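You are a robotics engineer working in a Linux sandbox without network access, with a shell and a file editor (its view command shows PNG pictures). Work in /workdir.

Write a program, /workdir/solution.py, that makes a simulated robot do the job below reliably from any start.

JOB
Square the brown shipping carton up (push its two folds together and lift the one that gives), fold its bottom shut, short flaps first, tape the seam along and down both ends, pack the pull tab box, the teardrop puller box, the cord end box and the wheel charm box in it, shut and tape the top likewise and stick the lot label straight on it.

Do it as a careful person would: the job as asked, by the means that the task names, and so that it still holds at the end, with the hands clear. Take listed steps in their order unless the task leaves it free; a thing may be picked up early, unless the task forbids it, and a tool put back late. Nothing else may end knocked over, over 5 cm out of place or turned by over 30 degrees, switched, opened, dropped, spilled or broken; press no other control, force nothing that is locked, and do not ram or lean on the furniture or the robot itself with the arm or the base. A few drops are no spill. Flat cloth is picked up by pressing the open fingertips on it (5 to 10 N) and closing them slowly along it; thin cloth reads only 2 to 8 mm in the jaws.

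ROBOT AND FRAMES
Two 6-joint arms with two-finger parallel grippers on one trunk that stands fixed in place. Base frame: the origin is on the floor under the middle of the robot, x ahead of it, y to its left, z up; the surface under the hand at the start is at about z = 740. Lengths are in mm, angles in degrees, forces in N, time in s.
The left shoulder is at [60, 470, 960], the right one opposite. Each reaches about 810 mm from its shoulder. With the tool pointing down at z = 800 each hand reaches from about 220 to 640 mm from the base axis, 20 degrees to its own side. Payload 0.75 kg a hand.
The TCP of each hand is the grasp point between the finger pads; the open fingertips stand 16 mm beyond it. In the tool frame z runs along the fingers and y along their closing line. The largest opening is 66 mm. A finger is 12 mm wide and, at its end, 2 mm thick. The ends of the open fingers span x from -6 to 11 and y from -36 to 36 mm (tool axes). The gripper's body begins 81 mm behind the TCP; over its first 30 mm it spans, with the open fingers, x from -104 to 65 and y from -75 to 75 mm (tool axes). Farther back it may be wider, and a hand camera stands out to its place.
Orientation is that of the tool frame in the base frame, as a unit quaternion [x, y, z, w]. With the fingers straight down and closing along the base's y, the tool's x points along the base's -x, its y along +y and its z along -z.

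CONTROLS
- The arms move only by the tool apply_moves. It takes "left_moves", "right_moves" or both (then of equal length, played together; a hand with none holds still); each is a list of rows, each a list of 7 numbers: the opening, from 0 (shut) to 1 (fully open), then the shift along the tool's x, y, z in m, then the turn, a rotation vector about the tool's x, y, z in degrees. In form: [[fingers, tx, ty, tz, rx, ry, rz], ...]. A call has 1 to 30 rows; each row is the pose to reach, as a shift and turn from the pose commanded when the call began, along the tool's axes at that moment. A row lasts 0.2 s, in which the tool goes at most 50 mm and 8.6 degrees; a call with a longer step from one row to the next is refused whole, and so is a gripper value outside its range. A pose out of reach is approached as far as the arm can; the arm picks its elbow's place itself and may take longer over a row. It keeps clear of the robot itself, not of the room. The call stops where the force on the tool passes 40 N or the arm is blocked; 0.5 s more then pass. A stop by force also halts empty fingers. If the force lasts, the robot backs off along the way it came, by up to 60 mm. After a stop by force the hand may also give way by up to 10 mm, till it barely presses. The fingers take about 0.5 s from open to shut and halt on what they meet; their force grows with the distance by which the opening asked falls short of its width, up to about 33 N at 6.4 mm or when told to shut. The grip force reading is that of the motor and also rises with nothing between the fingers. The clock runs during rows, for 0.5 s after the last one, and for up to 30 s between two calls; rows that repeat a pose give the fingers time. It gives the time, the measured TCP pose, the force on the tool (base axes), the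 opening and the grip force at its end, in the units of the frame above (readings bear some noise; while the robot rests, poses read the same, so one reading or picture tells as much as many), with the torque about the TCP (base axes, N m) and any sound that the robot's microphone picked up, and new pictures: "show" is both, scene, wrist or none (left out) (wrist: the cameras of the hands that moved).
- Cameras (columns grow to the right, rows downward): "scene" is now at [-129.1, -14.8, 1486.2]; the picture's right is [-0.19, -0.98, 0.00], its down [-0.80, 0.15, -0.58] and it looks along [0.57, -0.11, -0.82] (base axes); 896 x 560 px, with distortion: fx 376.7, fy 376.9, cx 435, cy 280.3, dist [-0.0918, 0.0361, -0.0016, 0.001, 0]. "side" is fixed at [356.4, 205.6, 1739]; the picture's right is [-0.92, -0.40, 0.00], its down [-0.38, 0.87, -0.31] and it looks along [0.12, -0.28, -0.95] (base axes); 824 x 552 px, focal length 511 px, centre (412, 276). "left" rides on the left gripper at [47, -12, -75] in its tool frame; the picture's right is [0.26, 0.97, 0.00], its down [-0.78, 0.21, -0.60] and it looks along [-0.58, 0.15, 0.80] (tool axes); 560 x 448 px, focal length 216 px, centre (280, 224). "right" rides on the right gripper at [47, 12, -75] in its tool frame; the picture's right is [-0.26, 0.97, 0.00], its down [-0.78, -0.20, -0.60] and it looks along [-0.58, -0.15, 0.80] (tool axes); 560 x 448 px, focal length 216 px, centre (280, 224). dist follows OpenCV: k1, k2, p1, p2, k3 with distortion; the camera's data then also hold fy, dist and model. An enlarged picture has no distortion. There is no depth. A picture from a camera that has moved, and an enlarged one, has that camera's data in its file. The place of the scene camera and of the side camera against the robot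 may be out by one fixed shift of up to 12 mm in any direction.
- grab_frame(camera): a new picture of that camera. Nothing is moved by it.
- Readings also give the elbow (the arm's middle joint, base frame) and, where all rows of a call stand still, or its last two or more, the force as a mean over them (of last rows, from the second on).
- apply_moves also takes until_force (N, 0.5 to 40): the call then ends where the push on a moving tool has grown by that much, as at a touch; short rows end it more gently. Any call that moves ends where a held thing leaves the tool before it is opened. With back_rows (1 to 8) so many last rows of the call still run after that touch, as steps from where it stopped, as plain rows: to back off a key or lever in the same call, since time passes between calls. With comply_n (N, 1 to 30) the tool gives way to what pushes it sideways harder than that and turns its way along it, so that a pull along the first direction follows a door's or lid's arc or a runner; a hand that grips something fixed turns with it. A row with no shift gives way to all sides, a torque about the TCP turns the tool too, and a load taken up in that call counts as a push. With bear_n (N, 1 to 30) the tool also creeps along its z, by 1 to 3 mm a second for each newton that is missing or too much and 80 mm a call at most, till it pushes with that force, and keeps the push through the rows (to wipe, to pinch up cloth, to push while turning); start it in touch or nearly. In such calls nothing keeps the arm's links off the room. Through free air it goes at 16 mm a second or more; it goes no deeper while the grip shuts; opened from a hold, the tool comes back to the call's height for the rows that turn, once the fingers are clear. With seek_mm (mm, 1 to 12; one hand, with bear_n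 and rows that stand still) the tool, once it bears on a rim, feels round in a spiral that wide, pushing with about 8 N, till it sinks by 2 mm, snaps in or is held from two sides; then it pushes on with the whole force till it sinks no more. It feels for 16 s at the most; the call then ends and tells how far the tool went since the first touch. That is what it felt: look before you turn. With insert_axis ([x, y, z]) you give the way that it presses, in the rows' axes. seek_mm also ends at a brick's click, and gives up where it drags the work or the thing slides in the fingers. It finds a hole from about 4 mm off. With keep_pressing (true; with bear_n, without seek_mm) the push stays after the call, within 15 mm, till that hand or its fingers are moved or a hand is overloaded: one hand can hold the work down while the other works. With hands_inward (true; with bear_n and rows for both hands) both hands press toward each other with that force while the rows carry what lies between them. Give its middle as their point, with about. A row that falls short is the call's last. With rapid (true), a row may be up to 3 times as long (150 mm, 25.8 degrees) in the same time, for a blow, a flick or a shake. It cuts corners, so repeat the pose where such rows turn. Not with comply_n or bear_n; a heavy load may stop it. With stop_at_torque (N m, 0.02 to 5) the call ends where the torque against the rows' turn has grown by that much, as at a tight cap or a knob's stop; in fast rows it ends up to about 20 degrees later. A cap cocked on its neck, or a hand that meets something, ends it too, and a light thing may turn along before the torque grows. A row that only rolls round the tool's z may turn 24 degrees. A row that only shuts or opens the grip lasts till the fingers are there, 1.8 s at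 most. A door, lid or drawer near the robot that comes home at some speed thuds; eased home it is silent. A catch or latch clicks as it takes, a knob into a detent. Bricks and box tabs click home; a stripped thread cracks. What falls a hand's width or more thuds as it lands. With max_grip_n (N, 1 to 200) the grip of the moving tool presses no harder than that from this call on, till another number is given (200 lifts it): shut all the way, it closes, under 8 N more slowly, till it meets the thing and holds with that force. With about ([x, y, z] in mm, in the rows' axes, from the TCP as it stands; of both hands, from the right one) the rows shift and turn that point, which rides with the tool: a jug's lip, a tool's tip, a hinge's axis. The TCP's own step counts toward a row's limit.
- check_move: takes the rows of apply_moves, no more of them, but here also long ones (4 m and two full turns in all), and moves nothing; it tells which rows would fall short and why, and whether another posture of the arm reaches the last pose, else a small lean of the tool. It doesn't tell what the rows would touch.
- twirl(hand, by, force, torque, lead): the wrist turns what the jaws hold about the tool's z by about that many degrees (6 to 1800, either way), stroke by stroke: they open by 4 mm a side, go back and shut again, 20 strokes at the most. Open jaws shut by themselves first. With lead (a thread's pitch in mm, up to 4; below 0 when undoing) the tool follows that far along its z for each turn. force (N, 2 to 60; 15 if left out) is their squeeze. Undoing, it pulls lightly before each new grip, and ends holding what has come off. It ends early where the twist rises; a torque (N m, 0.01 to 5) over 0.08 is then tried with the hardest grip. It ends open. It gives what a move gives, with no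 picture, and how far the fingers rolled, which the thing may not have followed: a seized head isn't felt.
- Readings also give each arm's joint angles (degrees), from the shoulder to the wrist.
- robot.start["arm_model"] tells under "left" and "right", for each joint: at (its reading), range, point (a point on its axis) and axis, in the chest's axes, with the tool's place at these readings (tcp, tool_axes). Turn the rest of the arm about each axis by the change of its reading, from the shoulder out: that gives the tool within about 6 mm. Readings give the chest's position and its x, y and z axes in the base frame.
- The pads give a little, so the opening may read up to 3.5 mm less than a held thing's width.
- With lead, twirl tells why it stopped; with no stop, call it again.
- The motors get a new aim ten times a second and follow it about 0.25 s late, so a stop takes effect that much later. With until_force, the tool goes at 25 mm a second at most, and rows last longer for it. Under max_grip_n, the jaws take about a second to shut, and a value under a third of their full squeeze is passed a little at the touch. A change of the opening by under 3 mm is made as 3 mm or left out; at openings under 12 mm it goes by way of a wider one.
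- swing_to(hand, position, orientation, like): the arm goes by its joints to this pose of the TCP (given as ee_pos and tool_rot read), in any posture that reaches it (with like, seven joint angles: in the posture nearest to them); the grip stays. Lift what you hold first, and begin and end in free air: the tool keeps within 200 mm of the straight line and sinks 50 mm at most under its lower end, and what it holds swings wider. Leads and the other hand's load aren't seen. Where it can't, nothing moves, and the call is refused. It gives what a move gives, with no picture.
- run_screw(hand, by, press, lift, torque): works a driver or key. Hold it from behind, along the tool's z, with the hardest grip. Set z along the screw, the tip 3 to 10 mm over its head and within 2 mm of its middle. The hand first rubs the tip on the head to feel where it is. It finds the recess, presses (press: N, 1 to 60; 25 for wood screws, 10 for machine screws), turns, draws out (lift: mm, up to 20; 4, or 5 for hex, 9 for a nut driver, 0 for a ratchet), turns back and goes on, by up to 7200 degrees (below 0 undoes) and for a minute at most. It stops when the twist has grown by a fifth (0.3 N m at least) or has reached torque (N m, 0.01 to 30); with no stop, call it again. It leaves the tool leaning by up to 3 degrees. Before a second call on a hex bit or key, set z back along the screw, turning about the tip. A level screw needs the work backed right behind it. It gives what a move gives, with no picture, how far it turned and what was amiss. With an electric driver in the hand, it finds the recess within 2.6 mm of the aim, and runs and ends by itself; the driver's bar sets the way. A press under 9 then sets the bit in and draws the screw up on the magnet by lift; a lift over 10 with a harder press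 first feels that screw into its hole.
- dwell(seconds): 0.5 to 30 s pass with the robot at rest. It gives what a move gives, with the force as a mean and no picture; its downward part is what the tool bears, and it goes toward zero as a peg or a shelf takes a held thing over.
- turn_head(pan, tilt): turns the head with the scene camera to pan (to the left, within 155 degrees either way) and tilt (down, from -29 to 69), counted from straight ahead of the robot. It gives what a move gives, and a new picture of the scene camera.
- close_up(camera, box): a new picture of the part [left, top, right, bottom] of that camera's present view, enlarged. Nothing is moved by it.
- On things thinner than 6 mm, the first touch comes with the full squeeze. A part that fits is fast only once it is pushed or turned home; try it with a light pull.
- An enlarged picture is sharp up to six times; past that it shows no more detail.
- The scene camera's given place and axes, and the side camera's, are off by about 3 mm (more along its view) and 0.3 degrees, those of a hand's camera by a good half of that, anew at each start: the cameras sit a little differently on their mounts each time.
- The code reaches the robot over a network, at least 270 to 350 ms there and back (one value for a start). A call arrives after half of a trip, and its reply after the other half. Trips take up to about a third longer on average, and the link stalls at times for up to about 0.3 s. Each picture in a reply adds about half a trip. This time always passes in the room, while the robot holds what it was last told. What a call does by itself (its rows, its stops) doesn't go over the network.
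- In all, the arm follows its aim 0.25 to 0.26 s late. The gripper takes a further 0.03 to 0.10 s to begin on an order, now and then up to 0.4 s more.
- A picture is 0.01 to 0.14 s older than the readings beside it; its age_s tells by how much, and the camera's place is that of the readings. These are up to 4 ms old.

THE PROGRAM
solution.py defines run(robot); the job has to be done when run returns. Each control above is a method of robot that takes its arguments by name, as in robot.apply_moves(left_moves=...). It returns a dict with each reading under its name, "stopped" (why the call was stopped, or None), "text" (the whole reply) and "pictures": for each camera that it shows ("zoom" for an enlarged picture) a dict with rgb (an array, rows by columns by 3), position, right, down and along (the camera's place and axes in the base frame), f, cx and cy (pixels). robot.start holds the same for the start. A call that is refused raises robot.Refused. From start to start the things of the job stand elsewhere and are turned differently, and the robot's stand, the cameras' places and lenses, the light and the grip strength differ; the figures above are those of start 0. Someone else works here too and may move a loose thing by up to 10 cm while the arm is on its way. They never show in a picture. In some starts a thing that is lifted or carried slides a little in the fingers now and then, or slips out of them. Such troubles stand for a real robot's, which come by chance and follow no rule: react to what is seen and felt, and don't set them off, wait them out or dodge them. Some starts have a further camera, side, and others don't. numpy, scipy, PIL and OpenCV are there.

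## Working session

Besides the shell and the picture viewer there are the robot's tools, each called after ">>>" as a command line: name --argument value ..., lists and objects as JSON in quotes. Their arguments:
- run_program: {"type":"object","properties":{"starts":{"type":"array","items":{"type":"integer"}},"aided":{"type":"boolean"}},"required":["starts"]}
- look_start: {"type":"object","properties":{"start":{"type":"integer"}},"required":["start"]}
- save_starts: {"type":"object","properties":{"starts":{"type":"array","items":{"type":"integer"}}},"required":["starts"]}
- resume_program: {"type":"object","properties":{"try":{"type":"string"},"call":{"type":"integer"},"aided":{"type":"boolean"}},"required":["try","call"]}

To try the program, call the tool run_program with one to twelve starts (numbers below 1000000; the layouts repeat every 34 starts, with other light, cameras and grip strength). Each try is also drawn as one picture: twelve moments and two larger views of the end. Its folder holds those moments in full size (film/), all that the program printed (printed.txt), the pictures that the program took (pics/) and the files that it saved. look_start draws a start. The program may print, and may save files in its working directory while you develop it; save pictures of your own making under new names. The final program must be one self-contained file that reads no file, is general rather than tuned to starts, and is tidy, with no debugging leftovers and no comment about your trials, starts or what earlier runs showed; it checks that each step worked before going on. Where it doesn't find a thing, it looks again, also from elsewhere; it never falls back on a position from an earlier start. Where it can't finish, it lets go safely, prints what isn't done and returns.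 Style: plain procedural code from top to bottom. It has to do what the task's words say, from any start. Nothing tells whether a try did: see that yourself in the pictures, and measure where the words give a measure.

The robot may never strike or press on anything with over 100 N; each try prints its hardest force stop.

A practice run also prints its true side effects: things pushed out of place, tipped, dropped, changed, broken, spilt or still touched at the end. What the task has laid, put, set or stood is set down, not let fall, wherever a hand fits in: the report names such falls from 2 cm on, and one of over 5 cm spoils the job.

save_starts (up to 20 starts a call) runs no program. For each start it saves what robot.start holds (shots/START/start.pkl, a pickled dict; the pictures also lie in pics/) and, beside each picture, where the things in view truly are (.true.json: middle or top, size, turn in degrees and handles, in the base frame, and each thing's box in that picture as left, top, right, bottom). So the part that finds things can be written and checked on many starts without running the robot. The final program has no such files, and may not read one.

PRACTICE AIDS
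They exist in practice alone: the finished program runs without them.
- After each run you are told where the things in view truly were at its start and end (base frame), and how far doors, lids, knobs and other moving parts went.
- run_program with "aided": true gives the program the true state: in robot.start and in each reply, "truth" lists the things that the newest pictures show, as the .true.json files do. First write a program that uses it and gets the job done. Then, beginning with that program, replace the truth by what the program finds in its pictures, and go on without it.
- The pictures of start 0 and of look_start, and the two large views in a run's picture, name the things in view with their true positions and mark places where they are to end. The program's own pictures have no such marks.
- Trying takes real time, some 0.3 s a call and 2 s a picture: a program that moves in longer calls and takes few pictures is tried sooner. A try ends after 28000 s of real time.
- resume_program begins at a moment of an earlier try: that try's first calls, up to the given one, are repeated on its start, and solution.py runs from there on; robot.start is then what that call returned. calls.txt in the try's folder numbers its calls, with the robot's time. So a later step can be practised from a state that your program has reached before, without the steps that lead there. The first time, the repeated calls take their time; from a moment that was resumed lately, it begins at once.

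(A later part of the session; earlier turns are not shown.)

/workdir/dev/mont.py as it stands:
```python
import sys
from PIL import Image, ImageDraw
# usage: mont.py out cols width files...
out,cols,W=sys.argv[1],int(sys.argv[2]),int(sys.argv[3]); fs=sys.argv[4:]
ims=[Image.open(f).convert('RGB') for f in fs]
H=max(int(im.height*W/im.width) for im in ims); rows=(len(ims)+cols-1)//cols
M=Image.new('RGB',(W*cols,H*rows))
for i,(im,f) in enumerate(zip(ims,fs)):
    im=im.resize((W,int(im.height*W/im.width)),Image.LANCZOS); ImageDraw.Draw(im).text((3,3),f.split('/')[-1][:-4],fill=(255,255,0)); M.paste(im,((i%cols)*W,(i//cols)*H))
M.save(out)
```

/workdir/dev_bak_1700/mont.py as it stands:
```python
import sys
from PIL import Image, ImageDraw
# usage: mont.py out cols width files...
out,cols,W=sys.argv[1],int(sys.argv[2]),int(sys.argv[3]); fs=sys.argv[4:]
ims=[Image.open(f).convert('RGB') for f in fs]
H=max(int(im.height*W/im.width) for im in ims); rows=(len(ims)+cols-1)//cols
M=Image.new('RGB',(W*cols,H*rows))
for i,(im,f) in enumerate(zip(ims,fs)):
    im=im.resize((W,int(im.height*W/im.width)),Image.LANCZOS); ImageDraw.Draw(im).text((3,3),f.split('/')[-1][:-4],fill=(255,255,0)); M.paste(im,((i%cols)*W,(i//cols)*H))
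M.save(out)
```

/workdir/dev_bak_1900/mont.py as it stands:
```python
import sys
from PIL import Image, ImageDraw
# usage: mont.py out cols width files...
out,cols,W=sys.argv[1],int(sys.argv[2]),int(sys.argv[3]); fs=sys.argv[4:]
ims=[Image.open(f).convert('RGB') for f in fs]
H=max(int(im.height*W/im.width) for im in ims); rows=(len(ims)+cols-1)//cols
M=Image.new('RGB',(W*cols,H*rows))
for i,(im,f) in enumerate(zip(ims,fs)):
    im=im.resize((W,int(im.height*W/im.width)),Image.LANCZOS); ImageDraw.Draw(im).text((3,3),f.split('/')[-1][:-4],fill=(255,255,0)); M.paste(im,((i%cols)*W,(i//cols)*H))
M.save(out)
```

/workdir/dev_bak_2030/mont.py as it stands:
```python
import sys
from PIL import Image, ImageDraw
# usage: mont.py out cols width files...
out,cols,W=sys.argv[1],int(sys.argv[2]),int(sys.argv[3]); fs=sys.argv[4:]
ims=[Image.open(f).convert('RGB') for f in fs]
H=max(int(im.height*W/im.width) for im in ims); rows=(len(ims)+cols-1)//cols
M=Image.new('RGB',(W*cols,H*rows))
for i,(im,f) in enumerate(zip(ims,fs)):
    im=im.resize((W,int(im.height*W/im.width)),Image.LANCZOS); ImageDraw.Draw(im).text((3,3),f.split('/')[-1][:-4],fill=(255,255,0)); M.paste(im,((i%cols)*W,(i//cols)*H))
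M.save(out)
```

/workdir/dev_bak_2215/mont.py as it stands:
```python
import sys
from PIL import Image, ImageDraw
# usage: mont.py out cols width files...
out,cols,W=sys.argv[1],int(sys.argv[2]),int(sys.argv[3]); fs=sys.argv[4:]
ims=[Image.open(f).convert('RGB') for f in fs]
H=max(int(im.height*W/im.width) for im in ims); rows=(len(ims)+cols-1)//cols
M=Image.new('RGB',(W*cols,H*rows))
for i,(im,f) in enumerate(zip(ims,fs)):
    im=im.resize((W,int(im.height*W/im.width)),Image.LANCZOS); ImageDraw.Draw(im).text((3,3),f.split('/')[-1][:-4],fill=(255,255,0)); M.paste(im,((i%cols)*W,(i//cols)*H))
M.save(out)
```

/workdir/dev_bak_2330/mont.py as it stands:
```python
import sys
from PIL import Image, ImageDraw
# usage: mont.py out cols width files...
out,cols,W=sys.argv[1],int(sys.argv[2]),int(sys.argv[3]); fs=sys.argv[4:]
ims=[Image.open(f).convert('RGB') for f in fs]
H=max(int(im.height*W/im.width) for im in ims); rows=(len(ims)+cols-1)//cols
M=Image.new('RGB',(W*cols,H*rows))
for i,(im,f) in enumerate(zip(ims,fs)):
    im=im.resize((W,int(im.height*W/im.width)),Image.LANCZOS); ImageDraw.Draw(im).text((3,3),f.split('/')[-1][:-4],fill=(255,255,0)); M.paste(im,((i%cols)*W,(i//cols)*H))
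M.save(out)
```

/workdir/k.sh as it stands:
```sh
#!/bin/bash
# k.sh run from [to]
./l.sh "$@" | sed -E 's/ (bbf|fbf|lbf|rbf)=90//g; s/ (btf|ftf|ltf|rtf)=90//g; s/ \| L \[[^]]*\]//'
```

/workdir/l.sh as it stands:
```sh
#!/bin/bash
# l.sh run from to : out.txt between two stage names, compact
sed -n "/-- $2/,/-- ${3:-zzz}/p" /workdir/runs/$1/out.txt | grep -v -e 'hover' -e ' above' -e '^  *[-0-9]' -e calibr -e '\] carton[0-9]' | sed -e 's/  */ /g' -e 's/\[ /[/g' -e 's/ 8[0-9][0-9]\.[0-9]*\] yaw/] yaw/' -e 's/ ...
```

```bash
cd /workdir; CUT=190 ./k.sh 106_start108 packt | head -50; grep -E "site" runs/106_start108/out.txt;  awk '$1>795' runs/106_start108/log.txt | sed -E 's/pack_box:[0-9]+ //' | cut -c1-190 | head -60
```

```text
[759] -- packt
[772] last look teard 62.3
[774] search teardrop puller box
Trying again, as there is no room to grip the teardrop puller box.
[828] last look teard 0.6
 >> left hand out of reach, approached as far as the arm can: row 3 (row 3: the arm would meet the robot's body; short by 9.0 mm and 0.0 degrees)
Trying again, as a pose was out of reach.
 >> stopped in row 1 (left hand): the force on the tool passed its limit at 40 N 
The hands were held up, as stopped in row 1 (left hand): the force on the tool passed its limit at 40 N 
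[844] search teardrop puller box
[860] search teardrop puller box
[870] search teardrop puller box
 >> left hand out of reach, approached as far as the arm can: row 1 (row 1: the arm would meet the robot's body; short by 5.0 mm and 0.0 degrees)
Trying again, as a pose was out of reach.
[898] search teardrop puller box
[913] search teardrop puller box
[924] search teardrop puller box
 >> left hand out of reach, approached as far as the arm can: row 1 (row 1: the arm would meet the robot's body; short by 5.0 mm and 0.0 degrees)
Trying again, as a pose was out of reach.
[952] search teardrop puller box
[967] search teardrop puller box
[977] search teardrop puller box
 >> left hand out of reach, approached as far as the arm can: row 1 (row 1: the arm would meet the robot's body; short by 4.0 mm and 0.0 degrees)
TROUBLE Trouble('a pose was out of reach') ['run:2291', 'attempt:2320', 'attempt:1736', 'pack_box:1573', 'park_box:2059', 'take_box:1977', 'go:323', 'move:319', 'send:548', 'send:280', 'requ
Stopped, as a pose was out of reach. Not done: pack the boxes, shut its top, tape its top, stick the label on.
[71] site [ 435.  -245.   -29.2] [ 369.2 -240.9    0. ] 222 340
797 shift_carton:1541 take_carton:1508 l [366 178 821] e[0.1 0.2 -0.3] r[0 -0 0] F[-6 3 5] w65.9 q[14 40 120 93 77 -140] | r [353 -77 821] e[-0.2 -0.2 1.5] r[0 -0 0] F[-5 -3 6] w65.9 q[32 41
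800 shift_carton:1541 take_carton:1510 l [366 165 821] e[6.3 0.8 0.2] r[-0 0 2] F[-5 13 3] w65.9 q[16 41 119 96 76 -139] | r [354 -65 821] e[-0 2.1 0.9] r[0 0 -0] F[-6 -16 4] w65.9 q[34 42 1
804 shift_carton:1542 l [337 13 829] e[6.1 4.7 -2.8] r[0 -0 1] F[-9 20 4] w65.6 q[49 39 122 155 62 -152] | r [419 -201 829] e[0.9 3.9 4.1] r[1 0 -1] F[-6 -12 5] w65.9 q[10 50 92 73 91 -123]
805 shift_carton:1544 leave_carton:1516 l [337 13 815] e[8.6 3 6.7] r[-1 -1 2] F[-11 22 12] w65.3 q[50 41 121 156 64 -153] | r [419 -201 815] e[2.6 2.1 6.4] r[2 -0 -1] F[-9 -16 11] w65.9 q[1
807 shift_carton:1544 leave_carton:1518 l [332 26 823] e[-0.7 -0.8 -0.4] r[-0 -0 -0] F[4 -8 -11] w65.9 q[49 39 124 154 64 -152] | r [424 -214 823] e[0.3 -0.7 0.5] r[-0 -0 0] F[-1 1 -7] w65.9
810 shift_carton:1544 leave_carton:1519 l [319 59 980] e[-0.2 0.3 -2.3] r[0 0 -0] F[3 -3 -7] w65.9 q[47 6 133 141 44 -134] | r [437 -247 980] e[1 0.2 1 ] r[-0 -0 -0] F[1 1 -6] w65.9 q[4 33 8
812 rest:847 r [437 -247 1000] e[0.1 0.2 1.2] r[0 0 -0] F[1 1 -6] w65.9 q[4 31 88 70 102 -102]
818 rest:848 r [240 -520 1040] e[-0.5 -0.1 -0.3] r[-0 0 -0] F[6 -2 4] w65.9 q[-14 -32 120 -0 92 -14]
821 park_box:2059 take_box:1972 hover:908 l [319 59 980] e[-0.1 0.6 -0.3] r[0 0 -0] F[2 -4 -5] w65.9 q[47 6 133 141 44 -134]
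826 park_box:2059 take_box:1972 hover:909 l [243 267 833] e[0 -0.2 0.2] r[-0 -0 -0] F[2 -1 5] w65.9 q[32 -1 139 32 44 -81]
828 park_box:2059 take_box:1977 l [233 242 790] e[0.2 0.9 0 ] r[0 -0 0] F[2 -2 4] w65.9 q[37 8 140 40 34 -86]
832 park_box:2059 take_box:1984 l [230 243 772] e[-0.8 0.5 -0.8] r[0 0 -0] F[1 -1 3] w65.9 q[38 12 141 45 31 -91]
836 let_go:1722 l [234 243 774] e[-0 -0.5 -0.1] r[-0 -0 -0] F[-2 1 5] w3.8 q[37 11 141 46 31 -92] | r [239 -521 1038] e[-0 -0.4 -0.2] r[0 0 -0] F[-3 2 -0] w65.9 q[-15 -32 121 -0 92 -14]
842 let_go:1722 l [263 259 1000] e[-0.2 0.1 -0.9] r[0 0 -0] F[1 -1 -7] w17.0 q[31 -15 117 23 76 -62] | r [239 -521 1038] e[0.3 -1.1 0.4] r[-0 -0 -0] F[-3 2 -1] w65.9 q[-15 -32 120 -0 92 -15]
846 find:890 sightings:881 rest:847 l [263 259 1000] e[0 -0.4 -0.6] r[-0 0 -0] F[-4 3 -5] w17.0 q[31 -15 117 23 77 -62]
850 find:890 sightings:881 rest:848 l [240 520 1040] e[-0.3 0.1 0.4] r[0 0 0] F[-4 -2 -7] w17.0 q[-15 -33 120 -0 93 -15]
854 find:890 sightings:885 l [330 360 1050] e[0 -0.1 0.2] r[-0 -0 -0] F[-8 2 -4] w17.0 q[10 -12 104 17 91 -20]
856 find:890 sightings:887 rest:847 l [330 360 1050] e[0.5 -0.3 0.6] r[-0 -0 -0] F[-8 3 -3] w17.0 q[10 -12 104 17 91 -20]
860 find:890 sightings:887 rest:848 l [240 520 1040] e[0.2 0.8 1.4] r[0 0 0] F[7 3 4] w17.0 q[-15 -32 119 -0 93 -15]
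864 park_box:2042 find:890 sightings:885 l [330 360 1050] e[1.2 -0.5 0.4] r[-0 -0 -0] F[-10 3 -5] w17.0 q[10 -12 103 17 91 -20]
867 park_box:2042 find:890 sightings:887 rest:847 l [330 360 1050] e[1.5 -0.6 0.8] r[-0 -0 -0] F[-8 2 -5] w17.0 q[10 -12 103 17 91 -20]
870 park_box:2042 find:890 sightings:887 rest:848 l [240 520 1040] e[-0.1 0.9 1 ] r[0 0 0] F[8 2 4] w17.0 q[-15 -33 120 -0 93 -15]
876 park_box:2059 take_box:1972 hover:904 find:890 sightings:885 l [330 360 1050] e[1 0.2 -0.2] r[0 -0 -0] F[-8 3 -5] w17.0 q[10 -12 104 17 91 -20]
878 park_box:2059 take_box:1972 hover:904 find:890 sightings:887 rest:847 l [330 360 1050] e[1.4 0.1 0.2] r[-0 -0 -0] F[-7 2 -3] w17.0 q[10 -12 103 17 91 -20]
882 park_box:2059 take_box:1972 hover:904 find:890 sightings:887 rest:848 l [240 520 1040] e[-0.5 0.3 0.2] r[-0 0 0] F[7 1 4] w17.0 q[-15 -33 120 -0 93 -15]
883 park_box:2059 take_box:1972 hover:908 l [240 520 1040] e[-0.9 0.3 -0.1] r[-0 0 0] F[8 1 4] w17.0 q[-15 -33 120 -0 93 -15]
888 park_box:2059 take_box:1972 hover:909 l [224 269 833] e[-0.6 0.5 -0.5] r[0 -0 0] F[2 -1 6] w65.9 q[34 -4 143 33 43 -80]
892 park_box:2059 take_box:1977 l [219 259 816] e[-0.5 0.3 -1.2] r[-0 -0 -0] F[-1 -1 3] w65.9 q[36 0 143 36 39 -82]
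896 let_go:1722 l [226 274 1000] e[0.9 0.7 -0.9] r[0 0 0] F[1 -0 -6] w65.9 q[32 -22 122 22 78 -61] | r [242 -524 1041] e[0.6 -0.1 -0.2] r[0 0 -0] F[-2 1 -1] w65.9 q[-15 -32 120 -1 92 -15]
900 find:890 sightings:881 rest:847 l [227 275 1000] e[-0.3 0.3 -0.3] r[-0 0 -0] F[-6 3 -5] w65.9 q[32 -21 122 22 78 -61]
904 find:890 sightings:881 rest:848 l [240 520 1040] e[-0.2 0 -0.1] r[0 0 0] F[-5 -2 -8] w65.9 q[-15 -33 120 -0 93 -15]
908 find:890 sightings:885 l [330 360 1050] e[1.6 -0.1 0.5] r[-0 -0 -0] F[-8 2 -5] w65.9 q[10 -12 103 17 91 -20]
910 find:890 sightings:887 rest:847 l [330 360 1050] e[2 -0.3 0.9] r[-0 -0 -0] F[-8 2 -4] w65.9 q[10 -12 103 17 91 -20]
913 find:890 sightings:887 rest:848 l [240 520 1040] e[0.2 -0.5 0.2] r[-0 0 -0] F[7 2 5] w65.9 q[-15 -32 120 -0 93 -15]
918 park_box:2042 find:890 sightings:885 l [330 360 1050] e[1 -0.6 0.3] r[0 -0 -0] F[-8 2 -5] w65.9 q[10 -12 103 17 91 -19]
921 park_box:2042 find:890 sightings:887 rest:847 l [330 360 1050] e[1.7 -0.9 0.6] r[-0 -0 -0] F[-8 1 -5] w65.9 q[10 -12 103 17 91 -20]
924 park_box:2042 find:890 sightings:887 rest:848 l [240 520 1040] e[0.4 0.3 -0.1] r[-0 0 0] F[8 2 4] w65.9 q[-15 -32 120 -0 93 -15]
930 park_box:2059 take_box:1972 hover:904 find:890 sightings:885 l [330 360 1050] e[1.9 -0.2 -0 ] r[0 -0 0] F[-9 2 -5] w65.9 q[10 -12 103 17 91 -20]
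932 park_box:2059 take_box:1972 hover:904 find:890 sightings:887 rest:847 l [330 360 1050] e[2.3 -0.3 0.4] r[0 -0 0] F[-7 2 -4] w65.9 q[10 -12 103 17 91 -20]
935 park_box:2059 take_box:1972 hover:904 find:890 sightings:887 rest:848 l [240 520 1040] e[-0.2 -0.2 0.1] r[0 0 -0] F[8 2 4] w65.9 q[-15 -33 120 -0 93 -15]
936 park_box:2059 take_box:1972 hover:908 l [240 520 1040] e[-0.8 0 -0.4] r[0 0 0] F[7 1 4] w65.9 q[-15 -33 120 -0 93 -15]
942 park_box:2059 take_box:1972 hover:909 l [224 268 833] e[0.1 -0.2 -0.5] r[0 -0 0] F[2 -1 6] w65.9 q[34 -4 142 33 43 -80]
945 park_box:2059 take_box:1977 l [220 258 816] e[-0.3 0.1 -0.8] r[-0 0 -0] F[0 1 4] w65.9 q[36 0 143 37 39 -82]
949 let_go:1722 l [227 273 1000] e[0.8 0.8 -1 ] r[0 -0 0] F[1 -0 -6] w65.9 q[32 -22 123 22 78 -61] | r [245 -525 1042] e[0.9 -0.3 -0.1] r[0 0 -0] F[-3 0 -2] w65.9 q[-15 -31 119 -1 92 -15]
953 find:890 sightings:881 rest:847 l [228 274 1000] e[-0 -0.5 0.5] r[0 0 -0] F[-6 3 -5] w65.9 q[32 -21 122 23 78 -62]
957 find:890 sightings:881 rest:848 l [240 520 1040] e[0.3 0 -0.8] r[0 0 0] F[-6 -2 -7] w65.9 q[-14 -32 120 -0 93 -14]
962 find:890 sightings:885 l [330 360 1050] e[0.1 -0.6 0.1] r[-0 -0 0] F[-9 2 -5] w65.9 q[10 -12 103 17 91 -19]
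964 find:890 sightings:887 rest:847 l [330 360 1050] e[0.5 -0.8 0.6] r[-0 -0 0] F[-6 2 -3] w65.9 q[10 -12 103 17 91 -19]
967 find:890 sightings:887 rest:848 l [240 520 1040] e[-0.5 0.4 0.7] r[-0 0 0] F[8 2 3] w65.9 q[-15 -33 120 0 93 -15]
972 park_box:2042 find:890 sightings:885 l [330 360 1050] e[1.3 0 -0.1] r[-0 -0 -0] F[-8 2 -4] w65.9 q[10 -12 103 17 91 -20]
974 park_box:2042 find:890 sightings:887 rest:847 l [330 360 1050] e[1.7 -0.2 0.3] r[-0 -0 -0] F[-7 1 -5] w65.9 q[10 -12 103 17 91 -20]
977 park_box:2042 find:890 sightings:887 rest:848 l [240 520 1040] e[0.7 0.3 0 ] r[-0 0 0] F[8 1 5] w65.9 q[-15 -32 120 0 93 -15]
983 park_box:2059 take_box:1972 hover:904 find:890 sightings:885 l [330 360 1050] e[2.2 0.1 0.9] r[-0 -0 -0] F[-10 2 -6] w65.9 q[10 -12 103 17 91 -20]
985 park_box:2059 take_box:1972 hover:904 find:890 sightings:887 rest:847 l [330 360 1050] e[2.5 0 1.3] r[-0 -0 -0] F[-8 2 -6] w65.9 q[10 -12 103 17 91 -20]
988 park_box:2059 take_box:1972 hover:904 find:890 sightings:887 rest:848 l [240 520 1040] e[-0.5 -0.4 1.1] r[0 0 0] F[8 1 4] w65.9 q[-15 -33 120 -0 93 -15]
990 park_box:2059 take_box:1972 hover:908 l [240 520 1040] e[-1 -0.2 0.9] r[0 0 0] F[6 1 3] w65.9 q[-15 -33 120 -0 93 -15]
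995 park_box:2059 take_box:1972 hover:909 l [224 268 833] e[-0.4 0.1 0.3] r[0 -0 0] F[2 0 6] w65.9 q[34 -3 142 32 44 -81]
999 park_box:2059 take_box:1977 l [219 258 816] e[-0.4 0 -0.7] r[0 0 -0] F[1 -0 5] w65.9 q[36 0 143 36 39 -83]
1003 let_go:1722 l [227 273 1000] e[0.6 1.2 -0.8] r[0 -0 0] F[1 -0 -6] w65.9 q[32 -22 122 22 78 -62] | r [250 -526 1043] e[1.4 -0.3 0.9] r[-0 -0 0] F[-4 0 -2] w65.9 q[-15 -31 118 -0 91 -15]
```

```bash
cd /workdir; awk '$1>1190 && $1<1262' runs/106_start100/log.txt | sed -E 's/label_carton:[0-9]+ //' | cut -c1-250; grep -E "site" runs/106_start100/out.txt; grep -A6 "label grip" runs/106_start100/out.txt | cut -c1-150; sed -n 1632,1656p solution.py
```

```text
1191 shift_carton:1544 leave_carton:1519 l [361 6 980] e[1.8 -0.4 -0 ] r[0 -0 0] F[8 -7 -5] w65.9 q[40 22 108 111 51 -113] | r [395 -320 980] e[2.6 -0.4 0.9] r[-0 -0 0] F[-1 -0 -7] w65.5 q[-9 19 114 69 96 -116]
1193 rest:847 r [395 -320 1000] e[-0.2 -0.7 1.8] r[-0 -0 0] F[0 2 -6] w65.5 q[-9 16 114 69 97 -112]
1198 rest:848 r [240 -520 1040] e[-0 -0.6 0.9] r[0 -0 0] F[7 -3 5] w65.5 q[-16 -34 122 0 92 -16]
1200 take_label:1596 hover:908 l [360 16 982] e[1.4 0.4 -0.1] r[0 -0 0] F[6 -5 -5] w65.9 q[40 21 109 111 51 -113]
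1210 take_label:1596 hover:909 l [461 29 885] e[-0.7 -0.1 1.6] r[-0 0 0] F[1 -2 4] w40.2 q[64 45 77 -78 61 -156]
1212 take_label:1597 l [503 35 825] e[1.9 -0.2 3.1] r[-0 -0 0] F[-7 12 5] w40.2 q[60 55 70 -82 57 -153]
1213 take_label:1598 settle:339 l [503 35 825] e[0.2 -0.2 -0.1] r[-0 -0 -0] F[2 -2 4] w40.2 q[60 55 70 -82 57 -152]
1215 take_label:1600 l [543 39 815] e[0.1 -0.6 0.4] r[-0 -0 -0] F[-9 12 6] w40.2 q[56 59 63 -82 54 -156]
1217 take_label:1602 l [543 39 815] e[2.5 -1.3 11.3] r[-0 -1 0] F[-12 12 11] w0.0 q[56 59 62 -83 55 -156]
1223 take_label:1610 l [493 34 935] e[-0.2 -0.1 0.2] r[-0 -0 0] F[2 -1 -7] w0.0 q[61 42 71 -75 61 -165]
1227 take_label:1611 l [493 34 985] e[-0.5 0.7 1.3] r[-0 -0 0] F[9 -15 -3] w0.0 q[61 38 68 -71 63 -172]
1228 let_go:1707 feel:354 l [493 34 977] e[-0.1 -0.5 -0.4] r[0 0 0] F[-3 4 2] w0.0 q[61 39 68 -72 62 -171]
1229 let_go:1707 feel:354 l [493 34 969] e[0.4 -1.9 1.3] r[-0 0 -0] F[1 -2 4] w0.0 q[61 40 69 -72 62 -170]
1230 let_go:1707 feel:354 l [493 34 961] e[-0.2 -0.9 0.9] r[-0 0 0] F[0 -2 4] w0.0 q[61 40 70 -73 62 -168]
1231 let_go:1707 feel:354 l [493 34 953] e[-0.3 -1 0.2] r[-0 0 0] F[2 -2 4] w0.0 q[61 41 70 -73 61 -167]
1232 let_go:1707 feel:354 l [493 34 945] e[-0.3 -1.3 0.1] r[-0 0 -0] F[1 -1 4] w0.0 q[61 42 71 -74 61 -166]
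1233 let_go:1707 feel:354 l [493 34 937] e[0.3 -1.9 -0.4] r[-0 0 -0] F[1 -2 4] w0.0 q[61 43 71 -75 61 -165]
1234 let_go:1707 feel:354 l [493 34 929] e[-0.3 -1.1 0.7] r[-0 0 -0] F[1 -3 3] w0.0 q[61 43 71 -75 60 -164]
1235 let_go:1707 feel:354 l [493 34 921] e[-0.3 -0.8 0.6] r[-0 0 -0] F[2 -1 4] w0.0 q[61 44 72 -76 60 -163]
1236 let_go:1707 feel:354 l [493 34 913] e[-0.4 -0.7 1.2] r[-0 0 -0] F[1 -2 4] w0.0 q[61 44 72 -76 60 -161]
1237 let_go:1707 feel:354 l [493 34 905] e[-0.6 -0.8 0 ] r[-0 0 -0] F[0 -3 4] w0.0 q[61 45 72 -77 59 -160]
1238 let_go:1707 feel:354 l [493 34 897] e[-0.8 -0.8 -2 ] r[0 0 -0] F[-2 2 4] w0.0 q[61 46 73 -77 59 -159]
1239 let_go:1707 feel:354 l [493 34 889] e[-0.6 -0.7 -0.3] r[-0 0 -0] F[1 -2 4] w0.0 q[61 47 73 -78 59 -158]
1240 let_go:1707 feel:354 l [493 34 881] e[-0.8 -0.6 -2.4] r[0 0 -0] F[-5 7 3] w0.0 q[61 48 73 -78 59 -157]
1241 let_go:1707 feel:354 l [493 34 873] e[-0.8 -0.8 -1.3] r[0 0 -0] F[-3 4 4] w0.0 q[61 49 73 -79 59 -156]
1242 let_go:1707 feel:354 l [493 34 865] e[-0.8 -0.2 -1.6] r[0 0 -0] F[-4 9 3] w0.0 q[61 50 73 -79 59 -155]
1243 let_go:1707 feel:354 l [493 34 857] e[-0.3 -0.5 1.2] r[-0 0 -0] F[-7 11 4] w0.0 q[61 50 73 -80 58 -154]
1244 let_go:1707 feel:354 l [493 34 849] e[0.6 -1.8 3.1] r[-0 0 -0] F[-8 11 4] w0.0 q[61 51 72 -80 58 -154]
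1245 let_go:1707 feel:354 l [493 34 841] e[0.8 -2.4 1.4] r[-0 -0 -0] F[-6 11 5] w0.0 q[61 53 72 -81 58 -153]
1246 let_go:1707 feel:354 l [493 34 833] e[0.4 -2 3.1] r[-0 -0 -0] F[-4 6 5] w0.0 q[61 53 72 -82 58 -152]
1248 let_go:1707 feel:354 l [493 34 825] e[-0.5 -1.6 0.5] r[-0 -0 -0] F[-6 11 5] w0.0 q[61 54 72 -82 58 -151]
1248 let_go:1707 feel:354 l [493 34 817] e[0.5 -1.8 1.4] r[-0 -0 -0] F[-6 10 5] w0.0 q[61 55 71 -82 58 -150]
1250 let_go:1707 feel:354 l [493 34 809] e[0.4 -1.8 0.3] r[-0 -0 -0] F[-6 12 6] w0.0 q[61 57 71 -83 58 -149]
1251 let_go:1707 feel:354 l [493 34 801] e[-0.1 -1.3 0.3] r[-0 0 0] F[-7 12 6] w0.0 q[61 58 70 -83 58 -148]
1252 let_go:1707 feel:354 l [493 34 793] e[0 -0.7 1.1] r[-0 0 0] F[-6 11 6] w0.0 q[61 58 70 -84 58 -147]
1253 let_go:1707 feel:354 l [493 34 785] e[0.2 -0.9 2.2] r[-1 -0 0] F[-7 10 6] w0.0 q[61 59 70 -84 58 -147]
1254 let_go:1707 feel:354 l [493 34 777] e[-0.2 -0.2 2.1] r[-0 0 0] F[-7 12 7] w0.0 q[61 60 69 -84 58 -146]
1255 let_go:1707 feel:365 l [493 34 779] e[-2.1 0.7 -4.6] r[-1 1 1] F[0 2 6] w0.0 q[61 61 69 -83 57 -146]
1259 let_go:1722 l [452 30 1000] e[-3.2 -1.1 2.1] r[-1 0 -0] F[0 -1 -7] w0.0 q[66 34 73 -71 66 -170] | r [239 -521 1040] e[3.2 -1.4 1.9] r[-0 -0 0] F[-1 -0 -0] w65.5 q[-15 -34 122 -1 92 -15]
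[65] site [ 455. -230.  -27.] [ 430.6 -247.9   21.2] 237 388
[1217] label grip 0.0
   >> left hand out of reach, approached as far as the arm can: row 4 (row 4: joint 6 at its end (1 is at the shoulder); short by 6.0 mm and 0.0 degre
Trying again, as a pose was out of reach.
[1273] carton46 [ 383.4 -158.7    4.5    1.8] share 0.97
[1273] label [ 415.3 -156.2   94.5] None
[1273] carton47 [ 383.4 -158.7    4.5    1.8] share 0.97
[1296] carton48 [ 383.  -154.7    4.6    1.8] share 0.94

def dab(x, stay=False):
    """Presses the right fingertips on the label, there along the seam."""
    go('right', [to(on(x, 32, TOP + 14)), to(on(x, 32, TOP + 1)), to(push=-5 * UP), to()]
       + [to(push=SLACK), to(on(x, 32, TOP + 14))] * (not stay), step=7)


def lay_label():
    """Lays the label along the far flap, free end first, and dabs it down."""
    go('left', via('left', on(40, -20, TOP + 130), label_grip(-carton['s'])))
    s, c = locate()
    a, plane = arm['left'], rz(carton['yaw'] - 90) @ ry(24)
    arm['right']['contact'] = TIP
    move(to(on(40, -48, TOP + 92), label_grip(-s)), via('right', on(-130, 10, TOP + 110), leaning(s, 35, -c), .7))
    settle('left')
    label_report('aloft')
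    slip = label_in_hand(plane)
    a['contact'] = PAD + a['R'].T @ plane @ [*slip[:2], 0]
    go('left', to(on(36, 32, TOP + 90), rot(-slip[2] * plane[:, 2]) @ a['R']), step=15, turn=4)
    settle('left')
    go('left', [to(on(x, 32, TOP + z)) for x, z in ((32, 72), (34, 60), (38, 45), (42, 30), (45, 18), (47, 12), (47, 12))], step=5)
    label_report('laid')
    go('right', to(on(-48, 32, TOP + 40)))
    dab(-46)
    dab(-20, stay=True)
```

```bash
cd /workdir; awk '$1>345' runs/106_start102/log.txt | cut -c1-190; grep -E "site|carton[0-9]" runs/106_start102/out.txt | cut -c1-100; ls runs/106_start102/film; grep -B3 -A5 "Trying again, as the carton does not look" runs/106_start99/out.txt | cut -c1-150
```

```text
350 square_carton:2218 leave_tube:2145 leave_lip:2124 l [423 -109 767] e[0.3 0.1 -0.1] r[0 0 -0] F[4 -9 -12] w0.0 q[61 56 70 -47 9 -57]
352 square_carton:2218 leave_tube:2146 l [445 -39 900] e[-0.4 -0.3 -0 ] r[0 -0 -0] F[8 -13 -6] w0.0 q[53 33 84 4 14 -74]
356 square_carton:2218 leave_tube:2148 r [345 -329 975] e[-0.1 0.7 -1.4] r[-0 0 0] F[8 4 1] w65.9 q[18 -19 127 23 47 47]
358 square_carton:2218 leave_tube:2149 rest:847 l [445 -39 1000] e[-0.1 0.7 -0.2] r[0 -0 -0] F[2 -1 -7] w0.0 q[53 26 75 2 30 -73]
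365 square_carton:2218 leave_tube:2149 rest:848 l [240 520 1040] e[1 1.1 -0.2] r[0 0 -0] F[-6 -1 -6] w0.0 q[-13 -31 120 -0 92 -13]
374 stand_carton_up:2232 r [391 -109 917] e[-0.8 -0.1 0.1] r[-0 0 0] F[-1 3 3] w53.0 q[71 33 104 -88 74 52]
378 stand_carton_up:2235 r [435 -116 911] e[1 0.4 1.6] r[-1 0 0] F[4 5 -7] w2.7 q[65 35 100 -92 70 51]
379 stand_carton_up:2239 r [433 -115 925] e[-0.9 0.8 -1.4] r[0 0 -0] F[-4 -10 4] w2.3 q[66 38 100 -97 78 50]
386 stand_carton_up:2242 r [462 -45 988] e[3.8 -4.3 3.4] r[-0 -1 1] F[-13 -10 -3] w2.7 q[38 34 57 24 70 -57]
388 stand_carton_up:2244 r [462 -45 967] e[-4.9 11.8 15.6] r[2 -2 2] F[9 9 17] w2.7 q[40 34 59 26 67 -58]
390 stand_carton_up:2246 r [461 -73 1015] e[-0.2 -0.3 2.2] r[-0 -0 0] F[3 2 -5] w39.8 q[36 30 59 25 74 -57]
391 stand_carton_up:2249 rest:847 r [461 -73 1015] e[0.2 -0.3 3 ] r[0 -0 -0] F[3 2 -5] w39.8 q[36 30 59 25 74 -57]
397 stand_carton_up:2249 rest:848 r [240 -520 1040] e[-0.1 -0.5 1 ] r[-0 0 -0] F[6 -1 4] w39.8 q[-15 -32 122 -0 90 -15]
402 let_go:1722 l [240 520 1040] e[2.4 2.2 2 ] r[0 0 0] F[-1 1 1] w0.0 q[-13 -31 119 -0 92 -13] | r [240 -520 1040] e[-1.7 -1.5 0.9] r[-0 0 -0] F[6 -2 2] w52.6 q[-15 -32 122 -0 90 -15]
412 stand_carton_up:2232 r [283 -91 917] e[-0.8 0.5 -0.8] r[-0 0 0] F[-1 2 4] w52.6 q[86 30 110 -82 79 56]
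415 stand_carton_up:2235 r [327 -93 911] e[0.4 1.4 1.3] r[-0 0 0] F[1 10 -9] w2.3 q[80 31 109 -87 76 56]
416 stand_carton_up:2239 r [325 -92 925] e[-0.3 -0.2 -1.1] r[0 0 -0] F[-1 -9 3] w2.3 q[81 34 108 -91 83 54]
423 stand_carton_up:2242 r [462 -45 988] e[5.3 -5.8 3.5] r[-0 -1 0] F[-14 -11 -3] w2.3 q[38 34 57 24 70 -57]
425 stand_carton_up:2244 r [462 -45 967] e[-3.5 10.7 17 ] r[2 -2 1] F[6 7 16] w2.7 q[39 34 59 26 67 -58]
427 stand_carton_up:2246 r [461 -73 1015] e[-0.7 -0.2 1.6] r[-0 -0 -0] F[1 1 -7] w39.8 q[36 30 59 25 73 -57]
428 stand_carton_up:2249 rest:847 r [461 -73 1015] e[-0.6 -0.3 2.6] r[-0 -0 -0] F[4 4 -4] w39.8 q[36 30 59 25 73 -57]
435 stand_carton_up:2249 rest:848 r [240 -520 1040] e[0.9 0.5 0.6] r[0 0 0] F[6 -1 4] w39.8 q[-15 -32 122 -0 90 -15]
439 let_go:1722 l [242 522 1042] e[-1.1 0.2 -0.7] r[-0 0 0] F[2 0 0] w0.0 q[-13 -31 119 -0 92 -13] | r [240 -520 1040] e[-0.3 -0.7 0.1] r[-0 0 -0] F[3 -0 2] w52.6 q[-15 -32 122 -0 90 -15]
445 let_go:1722 l [241 522 1041] e[-0.9 1 -0.7] r[0 0 0] F[4 2 2] w0.0 q[-14 -31 120 -0 92 -13] | r [240 -521 1040] e[-0.7 0.2 -0.4] r[-0 0 0] F[6 -1 3] w65.5 q[-15 -32 122 -0 90 -15]
[66] site [ 500. -175.  -36.] [ 524.2 -174.    -3.9] 288 436
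[304] carton01 [ 519.1 -182.9  -41.6   40.3] share 0.60
[323] carton02 [ 518.7 -183.2  -40.9   80.6] share 0.57
[340] carton03 [ 518.7 -182.6  -41.    87.3] share 0.59
[365] carton04 [ 517.4 -182.2  -40.2   87.5] share 0.78
[367] carton05 [ 517.5 -181.8  -40.4   87.3] share 0.80
[374] carton06 [ 518.  -183.7  -39.5   88.1] share 0.58
[397] carton07 [ 376.6 -127.9  -34.6   -2.6] share 0.51
[404] carton08 [ 416.5 -149.3  -34.1   87. ] share 0.97
[412] carton09 [ 416.9 -150.   -34.    87.2] share 0.82
[435] carton10 [385. -45.   0.   0.] share 0.10
[441] carton11 [ 372.5 -263.   -71.4   89.9] share 0.25
00_0s.png
01_22s.png
02_48s.png
03_70s.png
04_98s.png
05_123s.png
06_153s.png
07_194s.png
08_249s.png
09_292s.png
10_374s.png
11_447s.png
[355] carton01 [ 495.8 -219.3  -22.8   38.2] share 0.48
[363] seat 0.1
[374] carton02 [ 492.3 -212.5  -17.4   81.3] share 0.32
Trying again, as the carton does not look as it should.
[394] carton03 [ 488.7 -211.7  -19.7   79.5] share 0.55
[403] carton04 [ 487.7 -209.7  -18.1   80.8] share 0.51
[420] seat -0.1
[432] carton05 [ 491.  -204.3  -18.7   84.1] share 0.50
[432] seat -0.2
```

```bash
cd /workdir; for r in runs/106_start* runs/105_start*; do echo -n "$(basename $r) "; grep -m1 -A3 -E "^\[[0-9]+\] -- stand" $r/out.txt | grep carton | head -1 | sed -E 's/.*carton[0-9]+ //; s/share.*//' | tr '\n' ' '; grep -E "stand_carton_up:[0-9]+ r" $r/log.txt | sed -n '2p;5p' | sed -E 's/.* (e\[[^]]*\]).*(F\[[^]]*\]) (w[0-9.]+).*/\1 \3/' | tr '\n' ' '; grep -A5 -E "^\[[0-9]+\] -- stand" $r/out.txt | grep carton | sed -n 3p | sed -E 's/.*carton[0-9]+ //'; done; python3 dev/mont.py v/a.png 3 600 runs/106_start102/carton0{5,6,7,8,9}.png runs/106_start102/carton10.png
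```

```text
106_start100 [ 469.8 -231.8  -30.1   87.9]  e[1.2 1.7 0.4] w2.7 e[4.8 -1.2 4.3] w2.3 [389.1 -47.6  -0.5  -3.5] share 0.93
106_start101 [ 482.8 -154.5   -7.8   86.5]  e[1.1 0.1 2 ] w2.4 e[4.8 -0.5 4.8] w2.4 [389.7 -48.8  -0.1  -3.4] share 0.89
106_start102 [ 517.5 -181.8  -40.4   87.3]  e[1 0.4 1.6] w2.7 e[-4.9 11.8 15.6] w2.7 [ 376.6 -127.9  -34.6   -2.6] share 0.51
106_start103 [ 477.7 -126.6  -17.5   91.7]  e[1.1 0.2 1.6] w2.7 e[3.1 -0.4 3.6] w2.4 [387.3 -40.3   0.3  -1.5] share 0.99
106_start104 [ 459.7 -172.8  -24.3   91.6]  e[0.9 -0.4 -0.1] w2.7 e[4.1 -1.5 5 ] w2.3 [386.3 -42.7   0.5  -1.9] share 0.89
106_start105 [ 481.  -104.5   -1.5   87.5]  e[0.6 -0.3 1.1] w2.8 e[5.6 -1.6 5.9] w2.4 [386.7 -48.   -0.4  -3.1] share 0.99
106_start106 [ 476.8 -115.    -9.3   86.7]  e[1.3 -0.3 1.9] w2.6 e[5.6 -3 6 ] w2.3 [388.4 -52.1   0.2  -3.4] share 0.91
106_start107 [ 466.5 -154.7  -12.2   89.1]  e[1 0.4 1.2] w2.9 e[3.5 0.1 2.1] w2.5 [391.4 -47.4   0.   -3.5] share 0.91
106_start108 [ 450.1 -235.7  -28.4   90.7]  e[1.4 1 0.6] w3.2 e[1.9 1.1 5.1] w2.6 [385.1 -47.6   0.6  -1.5] share 0.91
106_start92 [ 501.6 -131.6  -24.    86.7]  e[0.9 -0.7 2.9] w2.7 e[4.2 -2.6 2.9] w2.4 [388.4 -46.5   0.2  -3.7] share 0.91
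106_start98 [ 480.2 -140.1  -24.9   87.6]  e[1.3 -1.1 2.1] w2.7 e[2.9 -0 3.2] w2.3 [388.7 -48.4   0.   -3.6] share 0.98
106_start99 [ 494.5 -202.8  -18.1   86.3]  e[1.2 -1.1 -0.9] w3.1 e[4.1 -1.2 4 ] w2.4 [387.3 -47.9   2.2  -2.3] share 0.66
105_start77 [485.5 -69.7   3.1  89.1]  e[1.5 1.7 2.4] w2.6 e[3.5 -1 4.2] w2.2 [389.6 -49.5   0.1  -2. ] share 0.90
105_start88 [ 492.  -193.1  -18.4   89.6]  e[1.4 -1.6 1.1] w2.7 e[1.8 0 3.2] w2.3 [388.3 -47.8   0.3  -2.4] share 0.91
105_start89 [ 467.7 -230.1  -30.5   89.3]  e[1.2 0.6 0.8] w2.6 e[0.4 0.2 0.6] w2.3 [391.  -47.3   0.3  -3.2] share 0.94
105_start90 [ 493.9 -149.8  -13.1   84. ]  e[2.7 -0.1 3.2] w2.5 e[2.3 -0.1 3.4] w2.3 [385.1 -47.    0.1  -4.1] share 1.04
105_start91 [ 458.8 -200.1  -27.3   90.5]  e[1.5 1.2 1.5] w2.9 e[0.7 1.1 4 ] w2.5 [388.8 -43.6   0.5  -1.8] share 0.92
105_start92 [ 496.5 -132.4  -18.4   92.4]  e[1.6 0.7 0.1] w2.7 e[1.3 -0.8 1.8] w2.4 [386.7 -45.9   0.5  -2.6] share 0.92
105_start93 [ 480.2 -183.   -13.1   90.2]  e[1 0.8 1.3] w2.7 e[3.3 0.3 9 ] w2.4 [390.  -48.5  -0.1  -3.1] share 0.93
105_start94 [ 478.1 -151.3   -2.8   90.6]  e[0.9 0.1 2.4] w2.7 e[1 0.2 3.2] w2.4 [390.7 -49.3   0.5  -2.5] share 1.01
105_start95 [ 484.9 -132.6   -8.8   91.7]  e[1.5 0.3 2.1] w2.7 e[2.7 -1.1 4.4] w2.5 [387.8 -44.4   0.4  -2.2] share 0.89
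105_start96 [ 492.5 -170.8  -18.3   89.2]  e[1 1.3 2.1] w2.7 e[3 0.3 4.5] w2.3 [386.  -46.1   0.1  -1.2] share 0.90
105_start97 [530.6 -62.9  -4.   90.1]  e[1.5 -0.7 2.1] w2.6 e[5.6 -3.2 4.1] w2.4 [389.  -43.8  -0.6  -1. ] share 1.00
105_start98 
```

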